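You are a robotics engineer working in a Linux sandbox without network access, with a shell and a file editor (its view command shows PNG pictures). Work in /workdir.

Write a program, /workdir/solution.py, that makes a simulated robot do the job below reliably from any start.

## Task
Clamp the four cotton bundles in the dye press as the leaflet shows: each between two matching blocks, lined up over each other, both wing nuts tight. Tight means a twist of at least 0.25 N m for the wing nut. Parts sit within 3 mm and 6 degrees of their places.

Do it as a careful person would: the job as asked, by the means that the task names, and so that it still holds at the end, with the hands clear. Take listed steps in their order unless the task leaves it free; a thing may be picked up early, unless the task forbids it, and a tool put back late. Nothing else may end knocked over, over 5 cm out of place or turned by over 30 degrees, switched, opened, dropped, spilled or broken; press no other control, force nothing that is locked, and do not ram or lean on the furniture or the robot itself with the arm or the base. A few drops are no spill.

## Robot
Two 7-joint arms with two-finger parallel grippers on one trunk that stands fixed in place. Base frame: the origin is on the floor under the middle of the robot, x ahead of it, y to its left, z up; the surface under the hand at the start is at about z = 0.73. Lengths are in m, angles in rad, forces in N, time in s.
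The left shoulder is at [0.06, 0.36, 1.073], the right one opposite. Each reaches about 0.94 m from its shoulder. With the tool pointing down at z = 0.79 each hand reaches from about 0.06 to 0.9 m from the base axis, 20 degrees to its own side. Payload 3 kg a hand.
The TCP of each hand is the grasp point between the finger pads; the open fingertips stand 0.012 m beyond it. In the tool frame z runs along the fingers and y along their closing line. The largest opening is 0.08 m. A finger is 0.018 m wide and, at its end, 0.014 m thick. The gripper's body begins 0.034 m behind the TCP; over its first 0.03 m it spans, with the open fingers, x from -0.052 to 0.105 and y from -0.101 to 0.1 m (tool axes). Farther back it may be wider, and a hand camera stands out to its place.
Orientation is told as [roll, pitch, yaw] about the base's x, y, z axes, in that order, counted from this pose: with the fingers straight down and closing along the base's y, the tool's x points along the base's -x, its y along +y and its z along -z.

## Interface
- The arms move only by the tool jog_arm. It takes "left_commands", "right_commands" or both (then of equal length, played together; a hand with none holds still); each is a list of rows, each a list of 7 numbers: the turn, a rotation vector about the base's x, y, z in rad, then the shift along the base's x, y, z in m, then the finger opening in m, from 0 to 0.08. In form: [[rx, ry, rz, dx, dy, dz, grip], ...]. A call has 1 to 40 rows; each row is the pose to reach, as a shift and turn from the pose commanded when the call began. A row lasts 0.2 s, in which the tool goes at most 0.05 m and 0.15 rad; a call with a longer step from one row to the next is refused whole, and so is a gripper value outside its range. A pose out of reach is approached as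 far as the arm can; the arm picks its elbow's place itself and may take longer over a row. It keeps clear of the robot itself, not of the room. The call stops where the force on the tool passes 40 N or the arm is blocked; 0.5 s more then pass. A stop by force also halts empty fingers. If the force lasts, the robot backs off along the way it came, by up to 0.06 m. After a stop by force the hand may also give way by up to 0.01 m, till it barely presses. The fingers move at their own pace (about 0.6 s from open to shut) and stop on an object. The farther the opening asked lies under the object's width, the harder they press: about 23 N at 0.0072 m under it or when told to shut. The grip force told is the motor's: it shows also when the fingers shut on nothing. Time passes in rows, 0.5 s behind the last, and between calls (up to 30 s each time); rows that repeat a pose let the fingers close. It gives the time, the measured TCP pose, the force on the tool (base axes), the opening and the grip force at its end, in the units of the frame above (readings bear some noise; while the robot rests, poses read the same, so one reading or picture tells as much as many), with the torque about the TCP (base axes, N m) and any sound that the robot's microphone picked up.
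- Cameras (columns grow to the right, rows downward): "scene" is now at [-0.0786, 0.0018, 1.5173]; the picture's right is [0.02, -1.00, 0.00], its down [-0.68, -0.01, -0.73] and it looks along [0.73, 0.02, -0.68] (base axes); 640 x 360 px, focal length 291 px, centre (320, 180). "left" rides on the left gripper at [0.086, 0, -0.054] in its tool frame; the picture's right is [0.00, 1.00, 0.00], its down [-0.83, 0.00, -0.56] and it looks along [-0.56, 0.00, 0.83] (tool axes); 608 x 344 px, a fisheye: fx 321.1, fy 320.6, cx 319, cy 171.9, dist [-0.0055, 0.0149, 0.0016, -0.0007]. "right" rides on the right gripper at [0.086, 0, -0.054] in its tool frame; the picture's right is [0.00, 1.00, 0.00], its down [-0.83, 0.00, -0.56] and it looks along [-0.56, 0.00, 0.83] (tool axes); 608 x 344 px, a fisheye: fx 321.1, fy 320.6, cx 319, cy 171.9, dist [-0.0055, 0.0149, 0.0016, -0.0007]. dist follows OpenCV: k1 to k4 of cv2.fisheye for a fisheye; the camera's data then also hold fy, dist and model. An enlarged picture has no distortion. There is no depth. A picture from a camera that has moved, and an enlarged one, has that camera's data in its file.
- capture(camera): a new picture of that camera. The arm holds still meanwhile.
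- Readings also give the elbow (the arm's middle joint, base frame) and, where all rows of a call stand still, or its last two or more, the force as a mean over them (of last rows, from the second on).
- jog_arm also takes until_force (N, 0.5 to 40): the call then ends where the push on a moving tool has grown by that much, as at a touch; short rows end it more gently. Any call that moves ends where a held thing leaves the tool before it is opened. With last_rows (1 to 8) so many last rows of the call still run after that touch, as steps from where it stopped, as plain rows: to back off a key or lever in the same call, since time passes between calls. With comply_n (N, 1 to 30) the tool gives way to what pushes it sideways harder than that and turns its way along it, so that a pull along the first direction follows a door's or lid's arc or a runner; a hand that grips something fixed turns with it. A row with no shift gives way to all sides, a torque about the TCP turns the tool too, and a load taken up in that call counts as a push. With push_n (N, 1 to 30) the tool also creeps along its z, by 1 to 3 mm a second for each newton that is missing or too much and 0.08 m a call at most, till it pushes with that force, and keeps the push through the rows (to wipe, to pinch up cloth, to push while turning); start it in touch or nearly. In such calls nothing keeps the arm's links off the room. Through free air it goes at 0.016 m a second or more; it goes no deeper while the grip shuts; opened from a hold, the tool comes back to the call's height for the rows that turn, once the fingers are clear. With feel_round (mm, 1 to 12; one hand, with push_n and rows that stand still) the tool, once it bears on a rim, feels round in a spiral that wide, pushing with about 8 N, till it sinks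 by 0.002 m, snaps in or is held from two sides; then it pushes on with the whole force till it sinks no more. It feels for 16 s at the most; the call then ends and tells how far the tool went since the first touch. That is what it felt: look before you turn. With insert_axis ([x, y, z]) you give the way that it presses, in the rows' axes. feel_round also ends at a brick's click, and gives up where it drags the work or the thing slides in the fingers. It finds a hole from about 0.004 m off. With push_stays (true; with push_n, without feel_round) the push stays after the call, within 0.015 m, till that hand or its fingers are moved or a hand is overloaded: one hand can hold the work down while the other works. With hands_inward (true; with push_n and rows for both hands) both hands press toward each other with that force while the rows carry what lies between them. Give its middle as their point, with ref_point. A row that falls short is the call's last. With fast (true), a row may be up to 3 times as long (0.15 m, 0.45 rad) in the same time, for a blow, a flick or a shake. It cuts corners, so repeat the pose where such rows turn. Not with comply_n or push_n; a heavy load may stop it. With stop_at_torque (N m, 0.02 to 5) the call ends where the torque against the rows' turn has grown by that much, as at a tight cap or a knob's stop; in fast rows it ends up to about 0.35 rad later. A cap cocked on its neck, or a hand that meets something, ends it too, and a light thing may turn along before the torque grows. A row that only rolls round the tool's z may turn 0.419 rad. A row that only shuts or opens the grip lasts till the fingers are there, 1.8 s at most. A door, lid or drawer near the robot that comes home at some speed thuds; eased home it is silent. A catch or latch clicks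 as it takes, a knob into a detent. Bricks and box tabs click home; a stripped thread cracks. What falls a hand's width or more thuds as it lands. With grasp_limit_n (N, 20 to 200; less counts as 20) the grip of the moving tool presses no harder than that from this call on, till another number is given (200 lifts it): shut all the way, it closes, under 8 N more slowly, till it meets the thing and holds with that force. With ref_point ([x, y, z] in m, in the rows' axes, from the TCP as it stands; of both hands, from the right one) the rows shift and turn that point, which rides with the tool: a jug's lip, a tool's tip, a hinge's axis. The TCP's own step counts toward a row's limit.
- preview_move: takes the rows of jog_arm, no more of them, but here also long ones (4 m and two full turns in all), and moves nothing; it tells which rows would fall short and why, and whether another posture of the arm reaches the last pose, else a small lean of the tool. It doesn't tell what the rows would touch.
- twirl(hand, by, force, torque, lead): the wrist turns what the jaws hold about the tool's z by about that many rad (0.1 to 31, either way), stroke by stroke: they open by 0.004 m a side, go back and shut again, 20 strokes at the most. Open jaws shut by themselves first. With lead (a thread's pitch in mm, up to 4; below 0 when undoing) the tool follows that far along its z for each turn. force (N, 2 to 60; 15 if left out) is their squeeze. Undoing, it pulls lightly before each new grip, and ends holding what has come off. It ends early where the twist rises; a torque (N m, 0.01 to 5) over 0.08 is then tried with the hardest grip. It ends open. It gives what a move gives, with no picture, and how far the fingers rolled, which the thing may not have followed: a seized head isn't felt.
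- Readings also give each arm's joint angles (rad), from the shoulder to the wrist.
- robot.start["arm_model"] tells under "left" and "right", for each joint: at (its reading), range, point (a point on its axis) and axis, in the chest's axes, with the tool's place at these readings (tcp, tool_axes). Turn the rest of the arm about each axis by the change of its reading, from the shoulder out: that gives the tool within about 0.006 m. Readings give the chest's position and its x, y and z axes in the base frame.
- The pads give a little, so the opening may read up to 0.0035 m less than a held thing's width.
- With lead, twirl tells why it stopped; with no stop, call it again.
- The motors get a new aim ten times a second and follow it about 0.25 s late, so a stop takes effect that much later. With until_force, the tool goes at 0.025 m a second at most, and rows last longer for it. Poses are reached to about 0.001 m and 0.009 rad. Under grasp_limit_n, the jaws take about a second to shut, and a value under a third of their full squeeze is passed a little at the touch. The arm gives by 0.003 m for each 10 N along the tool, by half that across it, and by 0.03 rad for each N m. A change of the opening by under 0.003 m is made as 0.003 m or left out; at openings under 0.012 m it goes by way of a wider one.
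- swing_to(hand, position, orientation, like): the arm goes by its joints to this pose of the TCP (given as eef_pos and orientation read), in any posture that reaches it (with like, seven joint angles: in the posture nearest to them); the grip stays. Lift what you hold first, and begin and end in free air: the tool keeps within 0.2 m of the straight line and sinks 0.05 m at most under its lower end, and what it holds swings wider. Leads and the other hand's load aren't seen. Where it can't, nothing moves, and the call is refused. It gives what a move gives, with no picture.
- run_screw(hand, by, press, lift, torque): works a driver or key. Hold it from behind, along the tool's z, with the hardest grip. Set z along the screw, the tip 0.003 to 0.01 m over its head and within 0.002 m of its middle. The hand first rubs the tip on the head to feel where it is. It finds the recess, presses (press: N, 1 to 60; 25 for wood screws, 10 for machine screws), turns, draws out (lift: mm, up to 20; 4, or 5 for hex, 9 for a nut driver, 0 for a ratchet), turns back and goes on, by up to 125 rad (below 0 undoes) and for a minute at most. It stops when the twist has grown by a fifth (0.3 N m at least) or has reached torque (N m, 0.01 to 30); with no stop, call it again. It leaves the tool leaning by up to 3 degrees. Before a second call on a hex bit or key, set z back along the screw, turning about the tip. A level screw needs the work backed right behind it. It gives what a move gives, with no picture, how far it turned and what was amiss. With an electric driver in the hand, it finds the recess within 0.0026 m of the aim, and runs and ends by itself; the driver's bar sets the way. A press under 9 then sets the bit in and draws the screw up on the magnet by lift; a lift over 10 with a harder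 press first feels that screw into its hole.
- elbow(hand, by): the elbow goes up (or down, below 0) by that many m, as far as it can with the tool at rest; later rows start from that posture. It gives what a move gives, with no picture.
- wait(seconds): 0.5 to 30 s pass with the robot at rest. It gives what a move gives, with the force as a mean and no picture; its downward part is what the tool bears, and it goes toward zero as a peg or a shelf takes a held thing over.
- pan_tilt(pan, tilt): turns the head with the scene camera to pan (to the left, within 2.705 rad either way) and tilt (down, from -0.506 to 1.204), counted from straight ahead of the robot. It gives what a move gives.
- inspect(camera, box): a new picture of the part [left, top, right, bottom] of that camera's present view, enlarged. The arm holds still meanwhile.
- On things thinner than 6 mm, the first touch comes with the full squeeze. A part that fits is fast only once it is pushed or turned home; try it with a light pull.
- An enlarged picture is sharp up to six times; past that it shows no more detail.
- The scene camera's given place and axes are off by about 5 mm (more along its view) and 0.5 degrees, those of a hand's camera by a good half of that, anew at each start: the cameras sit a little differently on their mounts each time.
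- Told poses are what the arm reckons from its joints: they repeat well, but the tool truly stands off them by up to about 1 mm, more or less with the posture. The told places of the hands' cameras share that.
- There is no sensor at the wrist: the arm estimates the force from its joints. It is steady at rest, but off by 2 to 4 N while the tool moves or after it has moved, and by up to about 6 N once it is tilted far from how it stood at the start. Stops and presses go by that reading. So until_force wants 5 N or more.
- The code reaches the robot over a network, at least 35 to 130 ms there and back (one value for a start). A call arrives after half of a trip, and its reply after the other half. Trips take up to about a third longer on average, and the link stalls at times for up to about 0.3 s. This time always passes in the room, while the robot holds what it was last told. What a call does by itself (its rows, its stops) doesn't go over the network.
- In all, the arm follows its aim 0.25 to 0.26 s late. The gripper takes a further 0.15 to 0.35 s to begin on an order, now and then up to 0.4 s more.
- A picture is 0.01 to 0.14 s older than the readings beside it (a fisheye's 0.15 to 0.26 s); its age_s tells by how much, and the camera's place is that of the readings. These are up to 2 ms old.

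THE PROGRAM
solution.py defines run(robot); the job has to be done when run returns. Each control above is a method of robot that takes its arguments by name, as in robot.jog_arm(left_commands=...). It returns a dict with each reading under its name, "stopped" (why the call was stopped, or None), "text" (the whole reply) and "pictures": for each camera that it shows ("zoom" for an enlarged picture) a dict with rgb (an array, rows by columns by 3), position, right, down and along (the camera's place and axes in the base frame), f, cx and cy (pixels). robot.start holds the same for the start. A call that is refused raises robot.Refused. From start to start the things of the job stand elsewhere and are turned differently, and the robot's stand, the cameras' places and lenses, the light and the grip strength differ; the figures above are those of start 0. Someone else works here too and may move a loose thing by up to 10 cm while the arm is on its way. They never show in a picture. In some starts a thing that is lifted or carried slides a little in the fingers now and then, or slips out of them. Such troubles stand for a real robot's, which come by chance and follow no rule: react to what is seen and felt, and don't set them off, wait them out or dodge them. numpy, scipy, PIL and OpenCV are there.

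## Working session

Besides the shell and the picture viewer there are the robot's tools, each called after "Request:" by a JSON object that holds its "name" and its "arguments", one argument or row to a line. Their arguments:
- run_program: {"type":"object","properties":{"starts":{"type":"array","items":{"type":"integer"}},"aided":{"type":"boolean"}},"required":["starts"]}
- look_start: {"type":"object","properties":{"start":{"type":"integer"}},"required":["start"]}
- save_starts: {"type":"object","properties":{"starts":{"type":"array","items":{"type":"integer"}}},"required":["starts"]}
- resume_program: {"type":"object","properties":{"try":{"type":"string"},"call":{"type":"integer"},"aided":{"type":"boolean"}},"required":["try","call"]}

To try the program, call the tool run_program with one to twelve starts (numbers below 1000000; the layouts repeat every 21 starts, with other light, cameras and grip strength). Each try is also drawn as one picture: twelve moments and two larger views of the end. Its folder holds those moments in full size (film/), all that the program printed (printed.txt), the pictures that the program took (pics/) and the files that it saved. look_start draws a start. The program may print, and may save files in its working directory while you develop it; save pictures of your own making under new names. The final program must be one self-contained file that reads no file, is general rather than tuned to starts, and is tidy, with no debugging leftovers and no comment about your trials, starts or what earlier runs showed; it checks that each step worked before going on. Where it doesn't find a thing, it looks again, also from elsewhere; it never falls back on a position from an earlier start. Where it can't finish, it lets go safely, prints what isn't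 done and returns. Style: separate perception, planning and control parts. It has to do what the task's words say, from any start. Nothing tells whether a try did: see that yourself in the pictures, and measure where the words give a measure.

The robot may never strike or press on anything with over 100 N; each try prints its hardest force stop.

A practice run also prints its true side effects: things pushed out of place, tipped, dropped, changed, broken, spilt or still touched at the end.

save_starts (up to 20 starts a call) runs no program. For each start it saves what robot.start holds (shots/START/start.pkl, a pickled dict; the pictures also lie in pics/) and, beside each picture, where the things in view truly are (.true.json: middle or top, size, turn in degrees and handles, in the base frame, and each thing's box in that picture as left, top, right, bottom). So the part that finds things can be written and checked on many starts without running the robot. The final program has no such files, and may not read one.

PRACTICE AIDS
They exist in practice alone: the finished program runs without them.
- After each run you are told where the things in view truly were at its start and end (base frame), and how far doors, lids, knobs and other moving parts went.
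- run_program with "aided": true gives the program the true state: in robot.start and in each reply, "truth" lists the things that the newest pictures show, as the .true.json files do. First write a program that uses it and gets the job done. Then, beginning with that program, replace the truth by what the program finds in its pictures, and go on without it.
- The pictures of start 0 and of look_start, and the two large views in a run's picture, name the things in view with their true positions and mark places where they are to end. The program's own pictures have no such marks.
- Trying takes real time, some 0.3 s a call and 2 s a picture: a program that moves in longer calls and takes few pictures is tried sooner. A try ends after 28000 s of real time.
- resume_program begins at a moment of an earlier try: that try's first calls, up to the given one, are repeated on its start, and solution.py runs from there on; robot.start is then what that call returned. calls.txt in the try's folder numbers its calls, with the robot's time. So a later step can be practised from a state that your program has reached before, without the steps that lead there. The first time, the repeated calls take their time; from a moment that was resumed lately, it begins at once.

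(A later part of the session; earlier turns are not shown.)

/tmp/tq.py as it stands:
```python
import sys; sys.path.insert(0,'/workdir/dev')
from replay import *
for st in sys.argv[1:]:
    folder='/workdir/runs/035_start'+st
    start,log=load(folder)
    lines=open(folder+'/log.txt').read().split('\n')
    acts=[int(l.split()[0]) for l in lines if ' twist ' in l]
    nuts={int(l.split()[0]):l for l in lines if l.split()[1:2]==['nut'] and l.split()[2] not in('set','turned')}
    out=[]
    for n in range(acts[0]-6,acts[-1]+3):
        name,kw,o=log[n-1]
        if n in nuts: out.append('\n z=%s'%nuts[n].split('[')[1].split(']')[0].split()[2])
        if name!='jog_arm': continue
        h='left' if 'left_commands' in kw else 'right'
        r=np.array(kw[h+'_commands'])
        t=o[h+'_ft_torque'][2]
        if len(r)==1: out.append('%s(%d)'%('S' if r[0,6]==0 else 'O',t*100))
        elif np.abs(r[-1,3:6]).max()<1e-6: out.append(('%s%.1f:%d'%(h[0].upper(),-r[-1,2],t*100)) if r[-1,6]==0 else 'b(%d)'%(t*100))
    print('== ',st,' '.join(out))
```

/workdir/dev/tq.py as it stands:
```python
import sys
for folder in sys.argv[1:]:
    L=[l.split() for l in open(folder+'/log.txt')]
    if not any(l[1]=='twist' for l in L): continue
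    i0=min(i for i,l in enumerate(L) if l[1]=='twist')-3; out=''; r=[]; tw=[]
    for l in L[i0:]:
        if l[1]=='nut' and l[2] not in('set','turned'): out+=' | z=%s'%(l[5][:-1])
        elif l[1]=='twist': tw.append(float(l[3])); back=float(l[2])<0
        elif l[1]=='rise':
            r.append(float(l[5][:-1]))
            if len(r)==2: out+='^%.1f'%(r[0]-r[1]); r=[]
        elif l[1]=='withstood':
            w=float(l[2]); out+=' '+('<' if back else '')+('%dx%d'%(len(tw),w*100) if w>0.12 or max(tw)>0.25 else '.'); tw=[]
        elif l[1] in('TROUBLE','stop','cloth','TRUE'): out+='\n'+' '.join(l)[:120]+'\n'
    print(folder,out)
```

```bash
cd /workdir && wc -l src/*.py && ls dev runs | head -150
```

```text
   235 src/00_head.py
   337 src/10_parts.py
   622 src/20_perception.py
   570 src/30_planning.py
   176 src/40_control.py
   420 src/50_job.py
  2360 total
dev:
base0.py
calls.py
core0.py
curve.py
ed.py
fk.py
measure.py
measure2.py
plan_sim.py
rec.py
replay.py
resid.py
sheet.py
side.py
t_fric.py
t_full.py
t_obs.py
t_push.py
t_right.py
t_stack.py
t_survey.py
t_thread.py
t_watch.py
t_x.py
tq.py
trace.py
ty.py
v_survey.py
x5.pkl

runs:
002_start0
003_start5
004_start1
004_start2
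004_start3
004_start4
004_start6
004_start7
004_start8
004_start9
005_start6
006_start5
007_start5
008_start4
009_start4
010_start0
010_start2
010_start4
010_start5
011_start8
012_start8
013_start8
014_start8
015_start8
016_start1
016_start8
017_start8
018_start8
019_start8
020_start8
021_start8
022_start8
023_start8
024_start8
025_start8
026_start8
027_start8
028_start8
029_start8
030_start8
031_start0
031_start2
031_start5
031_start8
032_start2
033_start2
034_start2
035_start1
035_start23
035_start29
035_start3
035_start4
035_start6
035_start7
035_start9
036_start3
036_start4
036_start5
036_start6
037_start5
038_start5
039_start5
040_start5
041_start5
042_start5
043_start5
044_start42
044_start43
044_start44
044_start45
044_start46
044_start47
044_start48
044_start49
045_start43
046_start43
047_start43
048_start43
049_start43
```

```bash
cd /workdir && grep -n "def \|^class " src/50_job.py src/40_control.py && cat build.sh
```

```text
src/50_job.py:12:class Worker:
src/50_job.py:15:    def __init__(self, robot):
src/50_job.py:21:    def travel(self, hand, tool, opening=None):
src/50_job.py:38:    def clear_hands(self):
src/50_job.py:52:    def take_stock(self):
src/50_job.py:60:    def get_bearings(self):
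src/50_job.py:76:    def review_press(self):
src/50_job.py:86:    def seek_missing(self):
src/50_job.py:104:class Mover(Worker):
src/50_job.py:107:    def take(self, transfer):
src/50_job.py:127:    def relocate(self, transfer):
src/50_job.py:141:    def drag(self, drag):
src/50_job.py:155:    def walk(self, walk):
src/50_job.py:175:class Fitter(Mover):
src/50_job.py:178:    def mount(self, transfer, slack):
src/50_job.py:199:    def line_up(self, arm, step, place, slack):
src/50_job.py:224:    def height_over(self, arm, goal):
src/50_job.py:227:    def lower(self, arm, step, goal):
src/50_job.py:241:    def start_nut(self, arm, step, seat):
src/50_job.py:258:    def see_nut(self, arm, step):
src/50_job.py:267:    def visit_nut(self, step):
src/50_job.py:278:    def stroke(self, arm, nut, angle=np.pi, longest_step=np.pi, most_twist=1.25 * TIGHT, push=0.0):
src/50_job.py:302:    def run_down(self, step):
src/50_job.py:320:    def seat_first_nut(self, step):
src/50_job.py:322:        def lift():
src/50_job.py:340:    def seat_second_nut(self, step):
src/50_job.py:351:    def tighten(self):
src/50_job.py:371:    def sees_all_bundles(self):
src/50_job.py:376:def work(fitter):
src/50_job.py:413:def run(robot):
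src/40_control.py:8:class Link:
src/40_control.py:11:    def __init__(self, robot):
src/40_control.py:16:    def call(self, name, **arguments):
src/40_control.py:25:    def come_to_rest(self):
src/40_control.py:30:    def tool(self, hand):
src/40_control.py:34:    def width(self, hand):
src/40_control.py:38:class Arm:
src/40_control.py:41:    def __init__(self, link, hand):
src/40_control.py:49:    def aim(self):
src/40_control.py:53:    def aim(self, frame):
src/40_control.py:57:    def tool(self):
src/40_control.py:61:    def width(self):
src/40_control.py:65:    def force(self):
src/40_control.py:69:    def torque(self):
src/40_control.py:73:    def twist(self):
src/40_control.py:77:    def is_holding(self):
src/40_control.py:81:    def elbow_is_aside(self):
src/40_control.py:84:    def jog(self, rows, **options):
src/40_control.py:88:    def follow(self, poses, **options):
src/40_control.py:108:    def move(self, *targets, step=0.045, turn_step=0.14, **options):
src/40_control.py:114:    def park(self):
src/40_control.py:128:    def steady(self):
src/40_control.py:133:    def feel(self, target, force=7.0, creep=0.004):
src/40_control.py:143:    def turn(self, angle, centre=None, push=0.0):
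src/40_control.py:161:    def grip(self, opening):
src/40_control.py:165:    def seize(self, width, name):
src/40_control.py:171:    def release(self, opening, rise):
#!/bin/bash
cd /workdir
if [ -n "$1" ]; then cat src/*.py dev/rec.py "$@" > solution.py; else cat src/*.py | grep -v '^ *log(' > solution.py; fi
python3 -c "import solution"
```

```bash
cd /workdir && cat src/40_control.py && sed -n 175,420p src/50_job.py
```

```text
# ======================================================================================
# Control
# ======================================================================================

STIFFNESS = 1700  # of the arm along the tool, N/m


class Link:
    """The robot and its latest readings."""

    def __init__(self, robot):
        self.robot = robot
        self.readings, self.moved = dict(robot.start), False
        self.offsets = {hand: np.zeros(3) for hand in HANDS}  # from the told to the true tool position

    def call(self, name, **arguments):
        try:
            reply = getattr(self.robot, name)(**arguments)
        except self.robot.Refused as refusal:
            raise Trouble(f"{name} was refused: {refusal}") from refusal
        self.readings.update(reply)
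        self.moved = name == "jog_arm"
        return reply

    def come_to_rest(self):
        """Pictures are older than the readings beside them, so the arm has to have stood for a while."""
        if self.moved:
            self.call("wait", seconds=0.6)

    def tool(self, hand):
        turn = Rotation.from_euler("xyz", self.readings[hand + "_orientation"]).as_rotvec()
        return pose(self.readings[hand + "_eef_pos"] + self.offsets[hand], turn=turn) @ DOWN

    def width(self, hand):
        return self.readings[hand + "_grip_width"]


class Arm:
    """One arm. Rows count from the commanded pose, so that pose is kept here as the aim."""

    def __init__(self, link, hand):
        self.link, self.hand = link, hand
        self.aim = link.tool(hand)
        self.opening = min(MAX_OPENING, link.width(hand))
        self.load = None  # the part in the fingers, with its pose in the tool's frame
        self.idle_torques = deque([0.0], maxlen=9)  # the readings are offset, and scatter from move to move

    @property
    def aim(self):
        return pose(self.link.offsets[self.hand]) @ self._commanded

    @aim.setter
    def aim(self, frame):
        self._commanded = pose(-self.link.offsets[self.hand]) @ frame

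    @property
    def tool(self):
        return self.link.tool(self.hand)

    @property
    def width(self):
        return self.link.width(self.hand)

    @property
    def force(self):
        return np.array(self.link.readings[self.hand + "_contact_force"])

    @property
    def torque(self):
        return self.link.readings[self.hand + "_ft_torque"][2]

    @property
    def twist(self):
        return self.torque - np.median(self.idle_torques)

    @property
    def is_holding(self):
        return self.opening == 0 and self.width > 0.003

    @property
    def elbow_is_aside(self):
        return abs(self.link.readings[self.hand + "_joint angles"][2]) > 0.6

    def jog(self, rows, **options):
        rows = [[float(value) for value in (*row, self.opening)] for row in rows]
        return self.link.call("jog_arm", **{self.hand + "_commands": rows}, **options)["stopped"]

    def follow(self, poses, **options):
        """Go through the poses; gives why the arm stopped short, or None."""
        while poses:
            rows, start = [], self.aim
            for frame in poses[:40]:
                turn = turn_of(frame @ inv(start))
                if norm(turn) > 2.95:
                    break
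                rows.append(np.r_[turn, frame[:3, 3] - start[:3, 3]])
            stopped = self.jog(rows, **options)
            self.aim, poses = poses[len(rows) - 1], poses[len(rows):]
            miss = inv(self.aim) @ self.tool
            if stopped or norm(miss[:3, 3]) > 0.008 or norm(turn_of(miss)) > 0.06:
                self.aim = self.tool
                if stopped and "row's line" in stopped and norm(rows[-1][:3]) < 0.01:
                    line = unit(rows[-1][3:])
                    self.aim = pose(line * (line @ (self.tool[:3, 3] - start[:3, 3]))) @ start
                return stopped or "the arm fell short of its aim"
        return None

    def move(self, *targets, step=0.045, turn_step=0.14, **options):
        """Go through free air and come to rest."""
        stopped = self.follow(between(self.hand, [self.aim, *targets], step, turn_step) + [targets[-1]], **options)
        if stopped:
            raise Trouble(stopped)

    def park(self):
        """Go out of the way, and there raise the elbow, which drifts aside as the arm works."""
        goal = parking(self.hand)
        if norm(self.aim - goal) < 0.03:
            return
        try:
            self.move(at_height(self.aim, max(self.aim[2, 3], OVER_RODS)), goal)
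        except Trouble:  # a joint may be at its end; from high enough the arm can swing there
            self.move(at_height(self.aim, OVER_RODS + 0.06))
        self.link.call("swing_to", hand=self.hand, position=(goal[:3, 3] - self.link.offsets[self.hand]).tolist(),
                       orientation=[0.0, 0.0, float(yaw_of(goal @ DOWN))], like=list(PARKED_JOINTS))
        self.aim = goal
        self.steady()

    def steady(self):
        """In free air: bring the reckoned aim to the measured pose, or toward it if noise may be the cause."""
        miss = np.r_[(self.tool - self.aim)[:3, 3], turn_of(self.tool @ inv(self.aim))]
        self.aim = moved(self.aim, miss * (1 if norm(miss[:3]) > 0.001 else 0.25))

    def feel(self, target, force=7.0, creep=0.004):
        """Go straight to the target, the last bit slowly; gives whether it touched on the way."""
        way = target[:3, 3] - self.aim[:3, 3]
        poses = between(self.hand, [self.aim, pose(-min(creep, norm(way)) * unit(way)) @ target], 0.005, 0.05)
        poses += [pose(-left * unit(way)) @ target for left in np.arange(0, min(creep, norm(way)), 0.001)[::-1]]
        stopped = self.follow(poses, until_force=force)
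        if stopped and "force" not in stopped:
            raise Trouble(stopped)
        return bool(stopped)

    def turn(self, angle, centre=None, push=0.0):
        """Turn about the upright line through the centre, or fast about the tool's own, pushing down meanwhile."""
        if abs(angle) > 3.15:
            angle /= 2
            self.turn(angle, centre, push)
        count = 1 + int(abs(angle) / (0.4 if centre is None and not push else 0.14))
        start, centre = self.aim, self.aim[:3, 3] if centre is None else centre
        rows = [np.r_[0, 0, share, (swung(start, centre, share) - start)[:3, 3]]
                for share in np.r_[np.linspace(0, angle, count + 1)[1:], angle, angle]]
        stopped = self.jog(rows, **({"push_n": push} if push else {}))
        self.aim = self.tool if stopped else swung(start, centre, angle)
        if stopped:
            raise Trouble(stopped)
        if push:
            rest = at_height(self.aim, self.tool[2, 3])
            self.aim = raised(rest, -push / STIFFNESS)
            self.move(rest)

    def grip(self, opening):
        self.opening = float(np.clip(opening, 0, MAX_OPENING))
        self.jog([np.zeros(6)])

    def seize(self, width, name):
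        self.grip(0)
        log("width", self.width - width)
        if not max(0.003, width - 0.006) < self.width < width + 0.002:
            raise Trouble(f"the {name} isn't between the fingers")

    def release(self, opening, rise):
        self.grip(opening)
        self.load = None
        self.move(raised(self.aim, rise), step=0.02)


class Fitter(Mover):
    """Fits the parts into the press."""

    def mount(self, transfer, slack):
        """Fit a part; with more slack, the parts count as in place a little farther off."""
        step, bench, hand = transfer.step, self.bench, transfer.take.hand
        place = inv(bench.press) @ transfer.put.pose
        if step.kind in PLANKS:  # once it is held, it hides the press from the hand's camera
            self.travel(hand, raised(transfer.put.tool, entry_height(step) + 0.06), MAX_OPENING)
            bench.press = follow_press(self.eyes.look_at(hand, bench.press_body), bench)
        arm = self.take(transfer)
        insert = self.start_nut if step.kind is NUT else self.lower
        if not any(insert(arm, step, self.line_up(arm, step, place, slack) @ pose(nudge) @ place) for nudge in NUDGES):
            raise Trouble(f"the {step.kind.name} doesn't go into its place")
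        arm.release(transfer.put.opening, viewing_height(step.kind))
        bench.stack.append(step)
        if step.kind is NUT:
            self.see_nut(arm, step)
            return
        view = self.eyes.look_at(hand, *(bench.placed(top).body for top in bench.tops), margin=0.02)
        check_tops(view, bench, slack)
        if step not in bench.stack and step.kind in bench.missing:
            raise Trouble(f"the {step.kind.name} didn't stay in its place")

    def line_up(self, arm, step, place, slack):
        """Bring the load over its place and check what it will cover; gives the pose of the press to aim by."""
        bench, load, count = self.bench, arm.load, len(self.bench.stack)
        lift = clearing_height(bench.placed(step), bench.press)
        self.travel(arm.hand, load.tool_for(bench.press @ place, lift))
        view = self.eyes.look_at_load(arm, bench.press_body)
        follow_load(view, load)
        held, hand = Part(load.kind, view.tool @ load.pose), (hand_shape(arm.width), view.tool)
        if step.kind in PLANKS:  # only the scene camera shows well where its holes are along the press
            view = self.eyes.look_at("scene", bench.press_body, held.body)
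            view.shift(bench.press @ inv(follow_press(view, bench, hiders=[held.body, hand])))
            miss = inv(bench.press) @ (held.pose - find_again(view, held, [hand], 0.005))
            press, slack = bench.press @ pose((miss[0, 3], 0, 0)), slack + 0.001
        else:
            press = bench.press = follow_press(view, bench, hiders=[held.body])
        check_tops(view, bench, slack + 0.0005, [held.body, hand])
        if len(bench.stack) < count:
            raise Trouble(f"what the {step.kind.name} is to lie on has been moved")
        if landmark_of(step) is None:
            return press
        arm.move(load.tool_for(press @ place, min(lift, entry_height(step) + 0.012)))
        view = self.eyes.look_at_load(arm, (load.kind.shape, raised(press @ place, entry_height(step) - 0.01)))
        follow_load(view, load)
        return follow_press(view, bench, landmark_of(step), [(load.kind.shape, view.tool @ load.pose)])

    def height_over(self, arm, goal):
        return (arm.tool @ arm.load.pose - goal)[2, 3]

    def lower(self, arm, step, goal):
        """Lower the load to the goal; gives whether it got there."""
        load = arm.load
        arm.move(load.tool_for(goal, entry_height(step) + 0.003))
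        if step.kind in PLANKS:  # a rod's tip would tilt it in the fingers before any force is felt
            touched = arm.feel(load.tool_for(goal, entry_height(step) - 0.008), creep=0.011)
            if follow_load(self.eyes.look_at_load(arm), load) or touched:
                return False
        arm.feel(load.tool_for(goal, -0.0008), creep=0.009)
        log("lowered", self.height_over(arm, goal), arm.force)
        if self.height_over(arm, goal) > 0.002:
            follow_load(self.eyes.look_at_load(arm), load)
        return self.height_over(arm, goal) < 0.0025

    def start_nut(self, arm, step, seat):
        """Set the held nut on its rod and turn it under a push; gives whether it went on."""
        tip = raised(seat, entry_height(step))
        axis = tip[:3, 3]
        arm.move(arm.load.tool_for(tip, 0.004))
        arm.move(swung(arm.aim, axis, middle_yaw(arm.hand, axis) + 2.6 - yaw_and_lean(arm.hand, arm.aim)[0]))
        arm.feel(raised(arm.aim, -0.012), force=5, creep=0.012)
        log("nut set", self.height_over(arm, tip), arm.force)
        arm.turn(-5.2, axis, THREAD_PUSH)
        log("nut turned", self.height_over(arm, tip), arm.force, arm.torque)
        if self.height_over(arm, tip) > -0.0035:
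            follow_load(self.eyes.look_at_load(arm), arm.load)
        if self.height_over(arm, tip) < -0.0035:
            return True
        arm.turn(5.2, axis)
        return False

    def see_nut(self, arm, step):
        """The pose of the nut of that step; one that has come off is missing from then on."""
        seat = self.bench.placed(step)
        nut = find_nut(self.eyes.look_at(arm.hand, seat.body, margin=0.015), seat.pose)
        if nut is None:
            self.bench.stack.remove(step)
            raise Trouble("the wing nut isn't on its rod")
        return levelled(nut)

    def visit_nut(self, step):
        """Bring the open fingers around a nut; gives the arm and the nut's pose."""
        bench = self.bench
        axis = bench.placed(step).pose[:3, 3]
        hand = nearer_hand(axis)
        arm = self.travel(hand, tool_pose(axis + UP * 0.06, bearing(hand, axis)), 0.05)
        bench.press = follow_press(self.eyes.look_at(hand, bench.press_body), bench)
        nut = self.see_nut(arm, step)
        arm.move(raised(plan_stroke(hand, nut)[0], 0.03))
        return arm, nut

    def stroke(self, arm, nut, angle=np.pi, longest_step=np.pi, most_twist=1.25 * TIGHT, push=0.0):
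        """Grip the nut's hub, turn it clockwise by the angle or up to the twist, and let go.

        Gives its new pose and the twist that it withstood, which is what falls away as the fingers open.
        """
        start, angle = plan_stroke(arm.hand, nut, angle)
        arm.move(pose((start - arm.aim)[:3, 3]) @ arm.aim)
        arm.turn(yaw_and_lean(arm.hand, start)[0] - yaw_and_lean(arm.hand, arm.aim)[0])
        arm.steady()
        arm.idle_torques.append(arm.torque)
        arm.seize(2 * HUB_RADIUS, NUT.name)
        count = int(np.ceil(abs(angle) / longest_step))
        for share in [angle / count] * count:
            arm.turn(-share, push=push)
            nut = moved(nut, (0, 0, -THREAD_PITCH * share / (2 * np.pi), 0, 0, -share))
            log("twist", "%.2f %.2f" % (share, arm.twist), (arm.tool - arm.aim)[:3, 3] * 1000)
            if arm.twist > most_twist:
                break
        nut, torque = moved(nut, np.r_[0.4 * (arm.tool - arm.aim)[:2, 3], 0, 0, 0, 0]), arm.torque
        arm.grip(0.05)
        arm.idle_torques.append(arm.torque)
        log("withstood", "%.2f" % (torque - arm.torque))
        return nut, torque - arm.torque

    def run_down(self, step):
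        """Spin a nut down to a little over its washer, pushing it on while it doesn't follow the thread."""
        arm, nut = self.visit_nut(step)
        push = 0.0
        for _ in range(8):
            count = int((nut[2, 3] - self.bench.placed(step).pose[2, 3] - 0.0027) / (THREAD_PITCH / 2))
            if count < 1:
                return arm, nut
            before = nut[2, 3]
            for _ in range(min(4, count)):
                nut, twist = self.stroke(arm, nut, push=push)
                if twist > TIGHT:
                    raise Trouble("the wing nut jams before it is down")
            seen = self.see_nut(arm, step)
            nut = pose((*nut[:2, 3], seen[2, 3]), yaw_of(seen))
            push = THREAD_PUSH * (count > 2 and before - nut[2, 3] < 0.0008)
        raise Trouble("the wing nut doesn't run down its thread")

    def seat_first_nut(self, step):
        """Turn it down to its washer. The touch can't be felt, but it tips the bar, so turn back till that lies level."""
        def lift():
            return bar_lift(self.eyes.look_at("scene", self.bench.press_body), self.bench, step)

        arm, nut = self.run_down(step)
        lifts = [lift()] * 2
        while lifts[-1] < lifts[-2] + 0.0009:
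            if len(lifts) > 22:
                raise Trouble("the first wing nut doesn't come down on its washer")
            nut, twist = self.stroke(arm, nut, np.pi / 2, 4 * FINE_TURN)
            if twist > TIGHT:
                return arm
            lifts.append(lift())
        for _ in range(9):
            nut, _ = self.stroke(arm, nut, -np.pi / 8)
            if lift() < min(lifts[-3:]) + 0.0006:
                break
        return arm

    def seat_second_nut(self, step):
        """Turn it down till it clamps the bar against the first one."""
        arm, nut = self.run_down(step)
        in_a_row = 0
        for _ in range(24):
            nut, twist = self.stroke(arm, nut, FINE_TURN if in_a_row else np.pi / 2, 2 * FINE_TURN, 0.75 * TIGHT)
            in_a_row = in_a_row + 1 if twist > 0.55 * TIGHT else 0
            if in_a_row == 2:
                return arm
        raise Trouble("the second wing nut doesn't come down on its washer")

    def tighten(self):
        """Seat both nuts, then tighten them in turn till each is still tight after the other.

        The bar has to stay level meanwhile: clamped askew, it leaves one pile loose, which then creeps away.
        """
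        nuts = [step for step in STEPS if step.kind is NUT][::-1]
        for step, seat in zip(nuts, (self.seat_first_nut, self.seat_second_nut)):
            if step not in self.bench.seated:
                arm = seat(step)
                self.bench.seated.append(step)
                arm.move(raised(arm.aim, HOVER))
        in_a_row = 0
        for step in nuts * 6:
            arm, nut = self.visit_nut(step)
            in_a_row = in_a_row + 1 if self.stroke(arm, nut, np.pi / 2, FINE_TURN)[1] > TIGHT else 0
            arm.move(raised(arm.aim, HOVER))
            if in_a_row == 3:
                return
        raise Trouble("the wing nuts don't get tight")

    def sees_all_bundles(self):
        self.clear_hands()
        return shows_all_bundles(self.eyes.look_at("scene", self.bench.press_body), self.bench)


def work(fitter):
    """Work through the leaflet; after a trouble, look again and go on. Gives what isn't done."""
    setbacks, actions, mounts = Counter(), Counter(), Counter()
    is_sure = False
    while True:
        stage = len(fitter.bench.stack)
        actions[stage] += 1
        if setbacks[stage] > MOST_SETBACKS or actions[stage] > MOST_ACTIONS:
            return [f"fitting a {step.kind.name}" for step in fitter.bench.to_do] + ["tightening the wing nuts"]
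        try:
            if not is_sure:
                fitter.take_stock()
                is_sure = True
            log("STATE", fitter)
            if not fitter.bench.to_do:
                fitter.tighten()
                return [] if fitter.sees_all_bundles() else ["clamping a bundle that has left the press"]
            action = next_action(fitter.bench)
            log("ACTION", action)
            if action is None:
                raise Trouble(f"no way to get the {fitter.bench.to_do[0].kind.name} to its place")
            if isinstance(action, Walk):
                fitter.walk(action)
            elif isinstance(action, Drag):
                fitter.drag(action)
            elif action.step is None:
                fitter.relocate(action)
            else:
                fitter.mount(action, slack=0.0004 * mounts[action.step])
                mounts[action.step] += 1
        except (Trouble, ValueError, cv2.error) as trouble:  # the last two from a view with nothing to measure
            print(f"Looking again: {trouble}")
            log("TROUBLE", trouble, "" if isinstance(trouble, Trouble) else traceback.format_exc()[-200:])
            setbacks[stage] += 1
            is_sure = False


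def run(robot):
    fitter = Fitter(robot)
    try:
        undone = work(fitter)
    finally:
        with suppress(Trouble):
            fitter.clear_hands()
    print(f"Not done: {', '.join(undone)}." if undone else "Done: the bundles are clamped and both wing nuts are tight.")
```

```bash
cd /workdir && cat dev/t_obs.py dev/t_x.py dev/t_watch.py dev/rec.py dev/t_full.py; cat dev/trace.py
```

```text
NUTS={('R' if s.pose[0,3]>0 else 'L'):s for s in STEPS if s.kind is NUT}
def observe(self,hand,y=-0.06):
    a=self.arms[hand]; p=self.bench.press[:3,3]+[-0.17,y,0]; p[2]=0.897
    self.link.call('swing_to',hand=hand,position=(p+[-0.03,0,0.12]).tolist(),orientation=[0.0,-0.975,0.0]); a.aim=a.tool
    a.move(pose(p-a.aim[:3,3])@a.aim)
def snap(self,hand,tag,nut,tw):
    P=self.bench.press
    self.eyes.look(hand,apply(P,np.array([[-0.03,-0.03,0.03],[0.125,-0.03,0.16]])))
    log('curve',tag,'%.2f %.2f'%((nut[2,3]-self.bench.placed(NUTS[tag]).pose[2,3])*1000,tw))
def unobserve(self,hand):
    a=self.arms[hand]; a.move(pose((-0.03,0,0.12))@a.aim); a.park()
def zof(self,nut): return (nut[2,3]-self.bench.placed(NUTS['R']).pose[2,3])*1000
def goto(self,k,z,step=np.pi,most=0.475,stroke=np.pi,stay=False):
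    arm,nut=self.visit_nut(NUTS[k]); z0=zof(self,nut); tw=0
    while abs(zof(self,nut)-z)>0.01:
        nut,tw=self.stroke(arm,nut,np.clip((zof(self,nut)-z)/1.25*2*np.pi,-stroke,stroke),step,most)
        if tw>0.8*most: break
    print(k,'%.2f->%.2f tw %.2f'%(z0,zof(self,nut),tw),where(self))
    if stay: return arm,nut
    arm.move(raised(arm.aim,HOVER))
def where(self):
    self.link.call('inspect',camera='scene',box=self.eyes.box_around('scene',apply(self.bench.press,np.array([[-.1,0,0],[.1,0,.15]])))); th=self.link.robot.truth
    B=np.array(th[0]['centre']); o=''
    for t in th:
        c=np.round((np.array(t['centre'])-B)*1000).astype(int)
        if t['name'][:3] in('squ','rou','cot') and c[2]>10: o+=' %s%s %d,%d'%(t['name'][:2],'RL'[int(c[1]>0)],c[0],c[1]-42*np.sign(c[1]))
    return o+' yaw %d'%th[0]['yaw']
FROM='/workdir/runs/046_start43/state_120.pkl'
def _t(self):
    goto(self,'R',-0.15); arm,nut=goto(self,'L',1.12,stay=True)
    for k in range(3):
        self.link.call('wait',seconds=20); print('rest',where(self))
        arm.grip(0); self.link.call('wait',seconds=10); print('hold',np.round(arm.force),where(self))
        for j in range(6): arm.turn(0.05*(-1)**j)
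        print('wiggle %.2f'%arm.twist,where(self))
        arm.grip(0.05)
        nut,tw=self.stroke(arm,nut,0.7); print('stroke %.2f %.2f'%(zof(self,nut),tw),where(self))
    raise Halt()
Fitter.tighten=_t
MOST_SETBACKS=2
_last={}
_og=Rec.__getattr__
def _ga(s,name):
    f=_og(s,name)
    def g(**kw):
        r=f(**kw); th=r.get('truth') or []
        base=[t for t in th if t['name']=='press base']
        if base:
            P=inv(pose(base[0]['centre'],np.radians(base[0]['yaw'])))
            for t in th[1:]:
                c=apply(P,np.array(t['centre']))*1000
                if abs(c[0])>125 or abs(c[1])>45 or t['name'][:3] in ('thi','cla','mid'): continue
                k=t['name'][:3]+('+' if c[0]>10 else '-')+('hi' if c[2]>{'squ':20,'rou':20,'cot':0}.get(t['name'][:3],-35) else 'lo')
                if np.abs(c-_last.setdefault(k,c))[:2].max()>1.6: log('TRUE',k,c,t['yaw'],t['tilt'],'t=%d'%r.get('time_s',0)); _last[k]=c
        return r
    return g
Rec.__getattr__=_ga


# ---- dev: recorder
import pickle, time, traceback, gzip
FROM=None; STOP=lambda job:False; job=None
class Halt(BaseException): pass
class Rec:
    def __init__(s, robot):
        s.r=robot; s.start=robot.start; s.Refused=robot.Refused; s.n=0; s.f=open('rec.pkl','wb'); pickle.dump(dict(robot.start),s.f); s.truth=robot.start.get('truth')
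    def __getattr__(s,name):
        def f(**kw):
            s.n+=1
            try: r=getattr(s.r,name)(**kw)
            except s.Refused as e:
                pickle.dump((name,kw,str(e)),s.f); raise
            o=dict(r)
            o['pictures']={c:{**p,'rgb':cv2.imencode('.png',p['rgb'],[cv2.IMWRITE_PNG_COMPRESSION,1])[1]} for c,p in r['pictures'].items()}
            pickle.dump((name,kw,o),s.f); s.f.flush()
            if r.get('truth'): s.truth=r['truth']
            x=[l for l in r.get('text','').split('\n') if 'sound' in l.lower() or 'heard' in l.lower()]
            if r.get('stopped') or x: log('stop',str(r.get('stopped'))[:160],*x)
            return r
        return f
def main(robot):
    global job
    job=restore(robot,FROM) if FROM else Fitter(robot)
    try: print('UNDONE',work(job)[:1],len(job.bench.stack))
    except Halt: print('halted at',len(job.bench.stack))
    else: job.clear_hands()
LOGF=None
def run(robot):
    global LOGF
    LOGF=open('log.txt','w')
    try: main(Rec(robot))
    except Exception: print(traceback.format_exc()[-900:]); raise SystemExit(1)
    finally: print('cpu %d'%time.process_time())
def _f(v):
    if isinstance(v,(float,np.floating)): return '%.1f'%(v*1000) if abs(v)<0.05 else '%.2f'%v
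    if isinstance(v,np.ndarray): return '['+' '.join('%.1f'%x for x in v.ravel())+']'
    P=lambda T:'(%.3f %.3f %.3f y%d t%d)'%(*T[:3,3],np.degrees(yaw_of(T)),np.degrees(tilt_of(T)))
    if isinstance(v,Transfer): return f"{'MOUNT %d'%STEPS.index(v.step) if v.step else 'MOVE'} {v.part.kind.name} {v.take.hand} g{v.part.kind.grips.index(v.take.grip)} {P(v.take.pose)}->{P(v.put.pose)}"
    if isinstance(v,Drag): return f'DRAG {v.part.kind.name} {v.hand} {P(v.path[0]@DOWN)}->{P(v.path[-1]@DOWN)}'
    if isinstance(v,Walk): return f'WALK {P(v.goal)} '+' '.join('%d:%.3f,%.2f,%.3f'%(s.end,s.first_pull,s.yaw,s.last_pull) for s in v.strides)
    return str(v)[:200]
def log(*a):
    if a[0]=='STATE':
        save(a[1])
        if STOP(a[1]): raise Halt()
        return
    if len(a)==3 and isinstance(a[1],Fit):
        f,e=a[1],a[2]; a=(a[0],'%.2f/%d'%(f.support,f.shown),(f.pose-e)[:3,3]*1000,np.degrees(turn_of(f.pose@inv(e))))
    print('%d'%(job.link.robot.n if job else 0),' '.join(_f(v) for v in a),file=LOGF,flush=True)
def dump_state(job):
    b=job.bench; P=lambda ps:[(p.kind.name,p.pose) for p in ps]
    return dict(mat=b.mat,press=b.press,stack=[STEPS.index(s) for s in b.stack],loose=P(b.loose),offs=job.link.offsets,corr=job.eyes.corrections,mounts=job.eyes.mounts,
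        lenses={c:{**l,'rgb':np.zeros(l['rgb'].shape,np.uint8)} for c,l in job.eyes.lenses.items()},
        arms={h:(a.aim,a.opening) for h,a in job.arms.items()})
KINDS=BLOCKS+(BOARD,BAR,BUNDLE,WASHER,NUT)
def save(job):
    pickle.dump(dump_state(job),gzip.open('state_%d.pkl'%job.link.robot.n,'wb'))
def restore(robot,path):
    d=pickle.load(gzip.open(path,'rb')); K={k.name:k for k in KINDS}; P=lambda ps:[Part(K[n],T) for n,T in ps]
    robot.start=dict(robot.start); robot.start['pictures']=d['lenses']
    job=Fitter(robot); job.bench=Bench(d['mat'],d['press'],[STEPS[i] for i in d['stack']],P(d['loose']))
    job.eyes.corrections,job.eyes.mounts,job.link.offsets=d['corr'],d['mounts'],d['offs']; job.eyes.are_calibrated=True
    for h,(aim,op) in d['arms'].items():
        a=job.arms[h]; a.aim,a.opening=aim,op
        if norm((a.aim-a.tool)[:3,3])>0.0015: a.aim=a.tool
    return job
MOST_SETBACKS=3
"""true places of some parts over an aided run (press frame, mm), whenever they change"""
import sys; sys.path.insert(0,'dev')
from replay import *
start,log=load(sys.argv[1]); last=None; out=''
for i,(n,k,r) in enumerate(log):
    if isinstance(r,str): continue
    th=r.get('truth') or []; base=[t for t in th if t['name']=='press base']
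    if not base: continue
    B=np.array(base[0]['centre']); row={}
    for t in th:
        c=np.round((np.array(t['centre'])-B)*1000).astype(int)
        if t['name'][:3]=='squ' and c[2]>20: row['sq']=(c[0],c[1]+42,c[2]-38)
        if t['name'][:3]=='cot' and c[2]>0 and c[1]<0: row['cot']=(c[0],c[1]+42)
        if t['name'][:3]=='cla': row['bar']=(c[0],c[1])
    if len(row)==3 and (last is None or max(np.abs(np.subtract(row[k],last[k])).max() for k in ('sq','cot'))>=int(sys.argv[2])):
        out+='%d t%d sq%d,%d,%d c%d,%d b%d,%d | '%(i+1,r.get('time_s',0),*row['sq'],*row['cot'],*row['bar']); last=row
print(out)
```

```bash
cd /workdir
grep -n "def plan_stroke" -A22 src/30_planning.py; grep -n "def middle_yaw" -A12 src/30_planning.py; grep -n "def yaw_and_lean" -A14 src/30_planning.py; grep -n "^TIGHT\|^FINE_TURN\|^HOVER\|^THREAD\|^HUB\|^BAR\b\|^BAR \|YAW_R" src/*.py; grep -n "BAR = " -A4 src/10_parts.py; cat runs/049_start43/printed.txt; python3 dev/tq.py runs/049_start43 | tail -20
```

```text
563:def plan_stroke(hand, nut, angle=np.pi):
564-    """The tool pose on a nut's hub, and how much of the clockwise angle the wrist can turn from there."""
565-    hub = nut[:3, 3] + UP * (FINGER_TIP + 0.0035)
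566-    middle, wanted = middle_yaw(hand, hub), np.clip(angle / 2, -1, 1)
567-    roll = wanted + wrap(yaw_of(nut) - HUB_FLAT - middle - wanted, np.pi)
568-    return tool_pose(hub, middle + roll), np.clip(angle, roll - 2.6, roll + 2.3)
569-
570-
32:def middle_yaw(hand, point):
33-    """The tool's yaw at that point when the wrist is in the middle of its range."""
34-    return bearing(hand, point) - SIDE[hand] * WRIST_MIDDLE
35-
36-
37-def yaw_and_lean(hand, tool):
38-    """The reverse of tool_pose, with the yaw counted so that it lies in the wrist's range."""
39-    middle = middle_yaw(hand, tool[:3, 3])
40-    yaw = middle + wrap(yaw_of(tool @ DOWN) - middle)
41-    return yaw, turn_of(tool @ DOWN @ pose(yaw=-yaw))
42-
43-
44-def arm_joints(hand, tool):
37:def yaw_and_lean(hand, tool):
38-    """The reverse of tool_pose, with the yaw counted so that it lies in the wrist's range."""
39-    middle = middle_yaw(hand, tool[:3, 3])
40-    yaw = middle + wrap(yaw_of(tool @ DOWN) - middle)
41-    return yaw, turn_of(tool @ DOWN @ pose(yaw=-yaw))
42-
43-
44-def arm_joints(hand, tool):
45-    """With the elbow up: where the elbow and the wrist are, and the direction from the wrist to the tool's axis."""
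46-    axis, root = tool[:3, 2], shoulder(hand)
47-    flange, elbow = tool[:3, 3] - TOOL_LENGTH * axis, root
48-    for _ in range(3):
49-        ahead = unit(flange - elbow - axis * (axis @ (flange - elbow)))
50-        wrist = flange - WRIST_OFFSET * ahead
51-        stretch, line = norm(wrist - root), unit(wrist - root)
src/10_parts.py:15:THREAD_PITCH = 0.00125
src/10_parts.py:16:HUB_HEIGHT, HUB_RADIUS = 0.011, 0.0085
src/10_parts.py:17:HUB_FLAT = np.pi / 8  # the fingers settle on a nut's hub at this angle off square to its wings
src/10_parts.py:157:BAR = board_kind("clamp bar", 0.014, [])
src/30_planning.py:9:HOVER = 0.04
src/50_job.py:6:THREAD_PUSH = 8.0
src/50_job.py:7:FINE_TURN = 0.12
src/50_job.py:8:TIGHT = 0.38  # N m: well over the twist asked, under what would turn the press on the mat
157:BAR = board_kind("clamp bar", 0.014, [])
158-BASE, BUNDLE, WASHER, NUT = base_kind(), bundle_kind(), washer_kind(), nut_kind()
159-MAT = Shape(0.01).prism(rectangle(*MAT_SIZE), -MAT_THICKNESS, 0, edges=False).rim(rectangle(*MAT_SIZE), 0)
160-ROD_TIP = rod_shape(ROD_TOP - 0.011, 0.0007, 28)
161-TABLE = Shape(0).box((-1, 1), (-1, 1), (-0.1, -MAT_THICKNESS))
R 2.39->-0.15 tw -0.03  coR 1,1 roL 1,1 sqR 1,1 coL 1,-1 yaw -90
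L 1.86->1.12 tw 0.12  coR 3,1 roL 1,1 sqR 4,1 coL 1,-1 yaw -90
rest  coR 3,1 roL 1,1 sqR 4,1 coL 1,-1 yaw -90
hold [ 0.  0. -0.]  coR 6,1 roL 1,1 sqR 10,2 coL 1,-1 yaw -90
wiggle 0.22  coR 8,2 roL 1,1 sqR 13,2 coL 1,-1 yaw -90
stroke 0.98 0.34  coR 8,2 roL 1,1 sqR 14,2 coL 1,-1 yaw -90
rest  coR 8,2 roL 1,1 sqR 14,2 coL 1,-1 yaw -90
hold [ 1. -0.  1.]  coR 8,2 roL 1,1 sqR 14,2 coL 1,-1 yaw -90
wiggle 0.17  coR 8,2 roL 1,1 sqR 14,2 coL 1,-1 yaw -90
stroke 0.84 0.69  coR 8,2 roL 1,1 sqR 14,2 coL 1,-1 yaw -90
rest  coR 8,2 roL 1,1 sqR 14,2 coL 1,-1 yaw -90
hold [ 2. -1. -3.]  coR 8,2 roL 1,1 sqR 14,2 coL 1,-1 yaw -90
wiggle 0.33  coR 8,2 roL 1,1 sqR 14,2 coL 1,-1 yaw -90
stroke 0.70 0.75  coR 5,1 roL 4,1 sqR 11,1 coL 4,-1 yaw -94
halted at 18
cpu 4
runs/049_start43  | z=2.4 . . . 1x13 . | z=1.9 .
55 TRUE squ+hi [41.0 3.0 37.0] 0.0 0 t=1268

56 TRUE cot+hi [41.0 3.0 21.0] -90.00 0 t=1269
 .
60 TRUE squ+hi [41.0 5.0 37.0] 0.0 0 t=1291

61 TRUE cot+hi [41.0 6.0 21.0] -90.00 0 t=1302

61 TRUE squ+hi [40.0 10.0 37.0] 0.0 0 t=1302

65 TRUE squ+hi [40.0 12.0 37.0] 0.0 0 t=1306

68 TRUE cot+hi [40.0 8.0 21.0] -90.00 0 t=1309

70 TRUE squ+hi [40.0 14.0 37.0] 0.0 0 t=1311
 1x34 1x69 1x75
```

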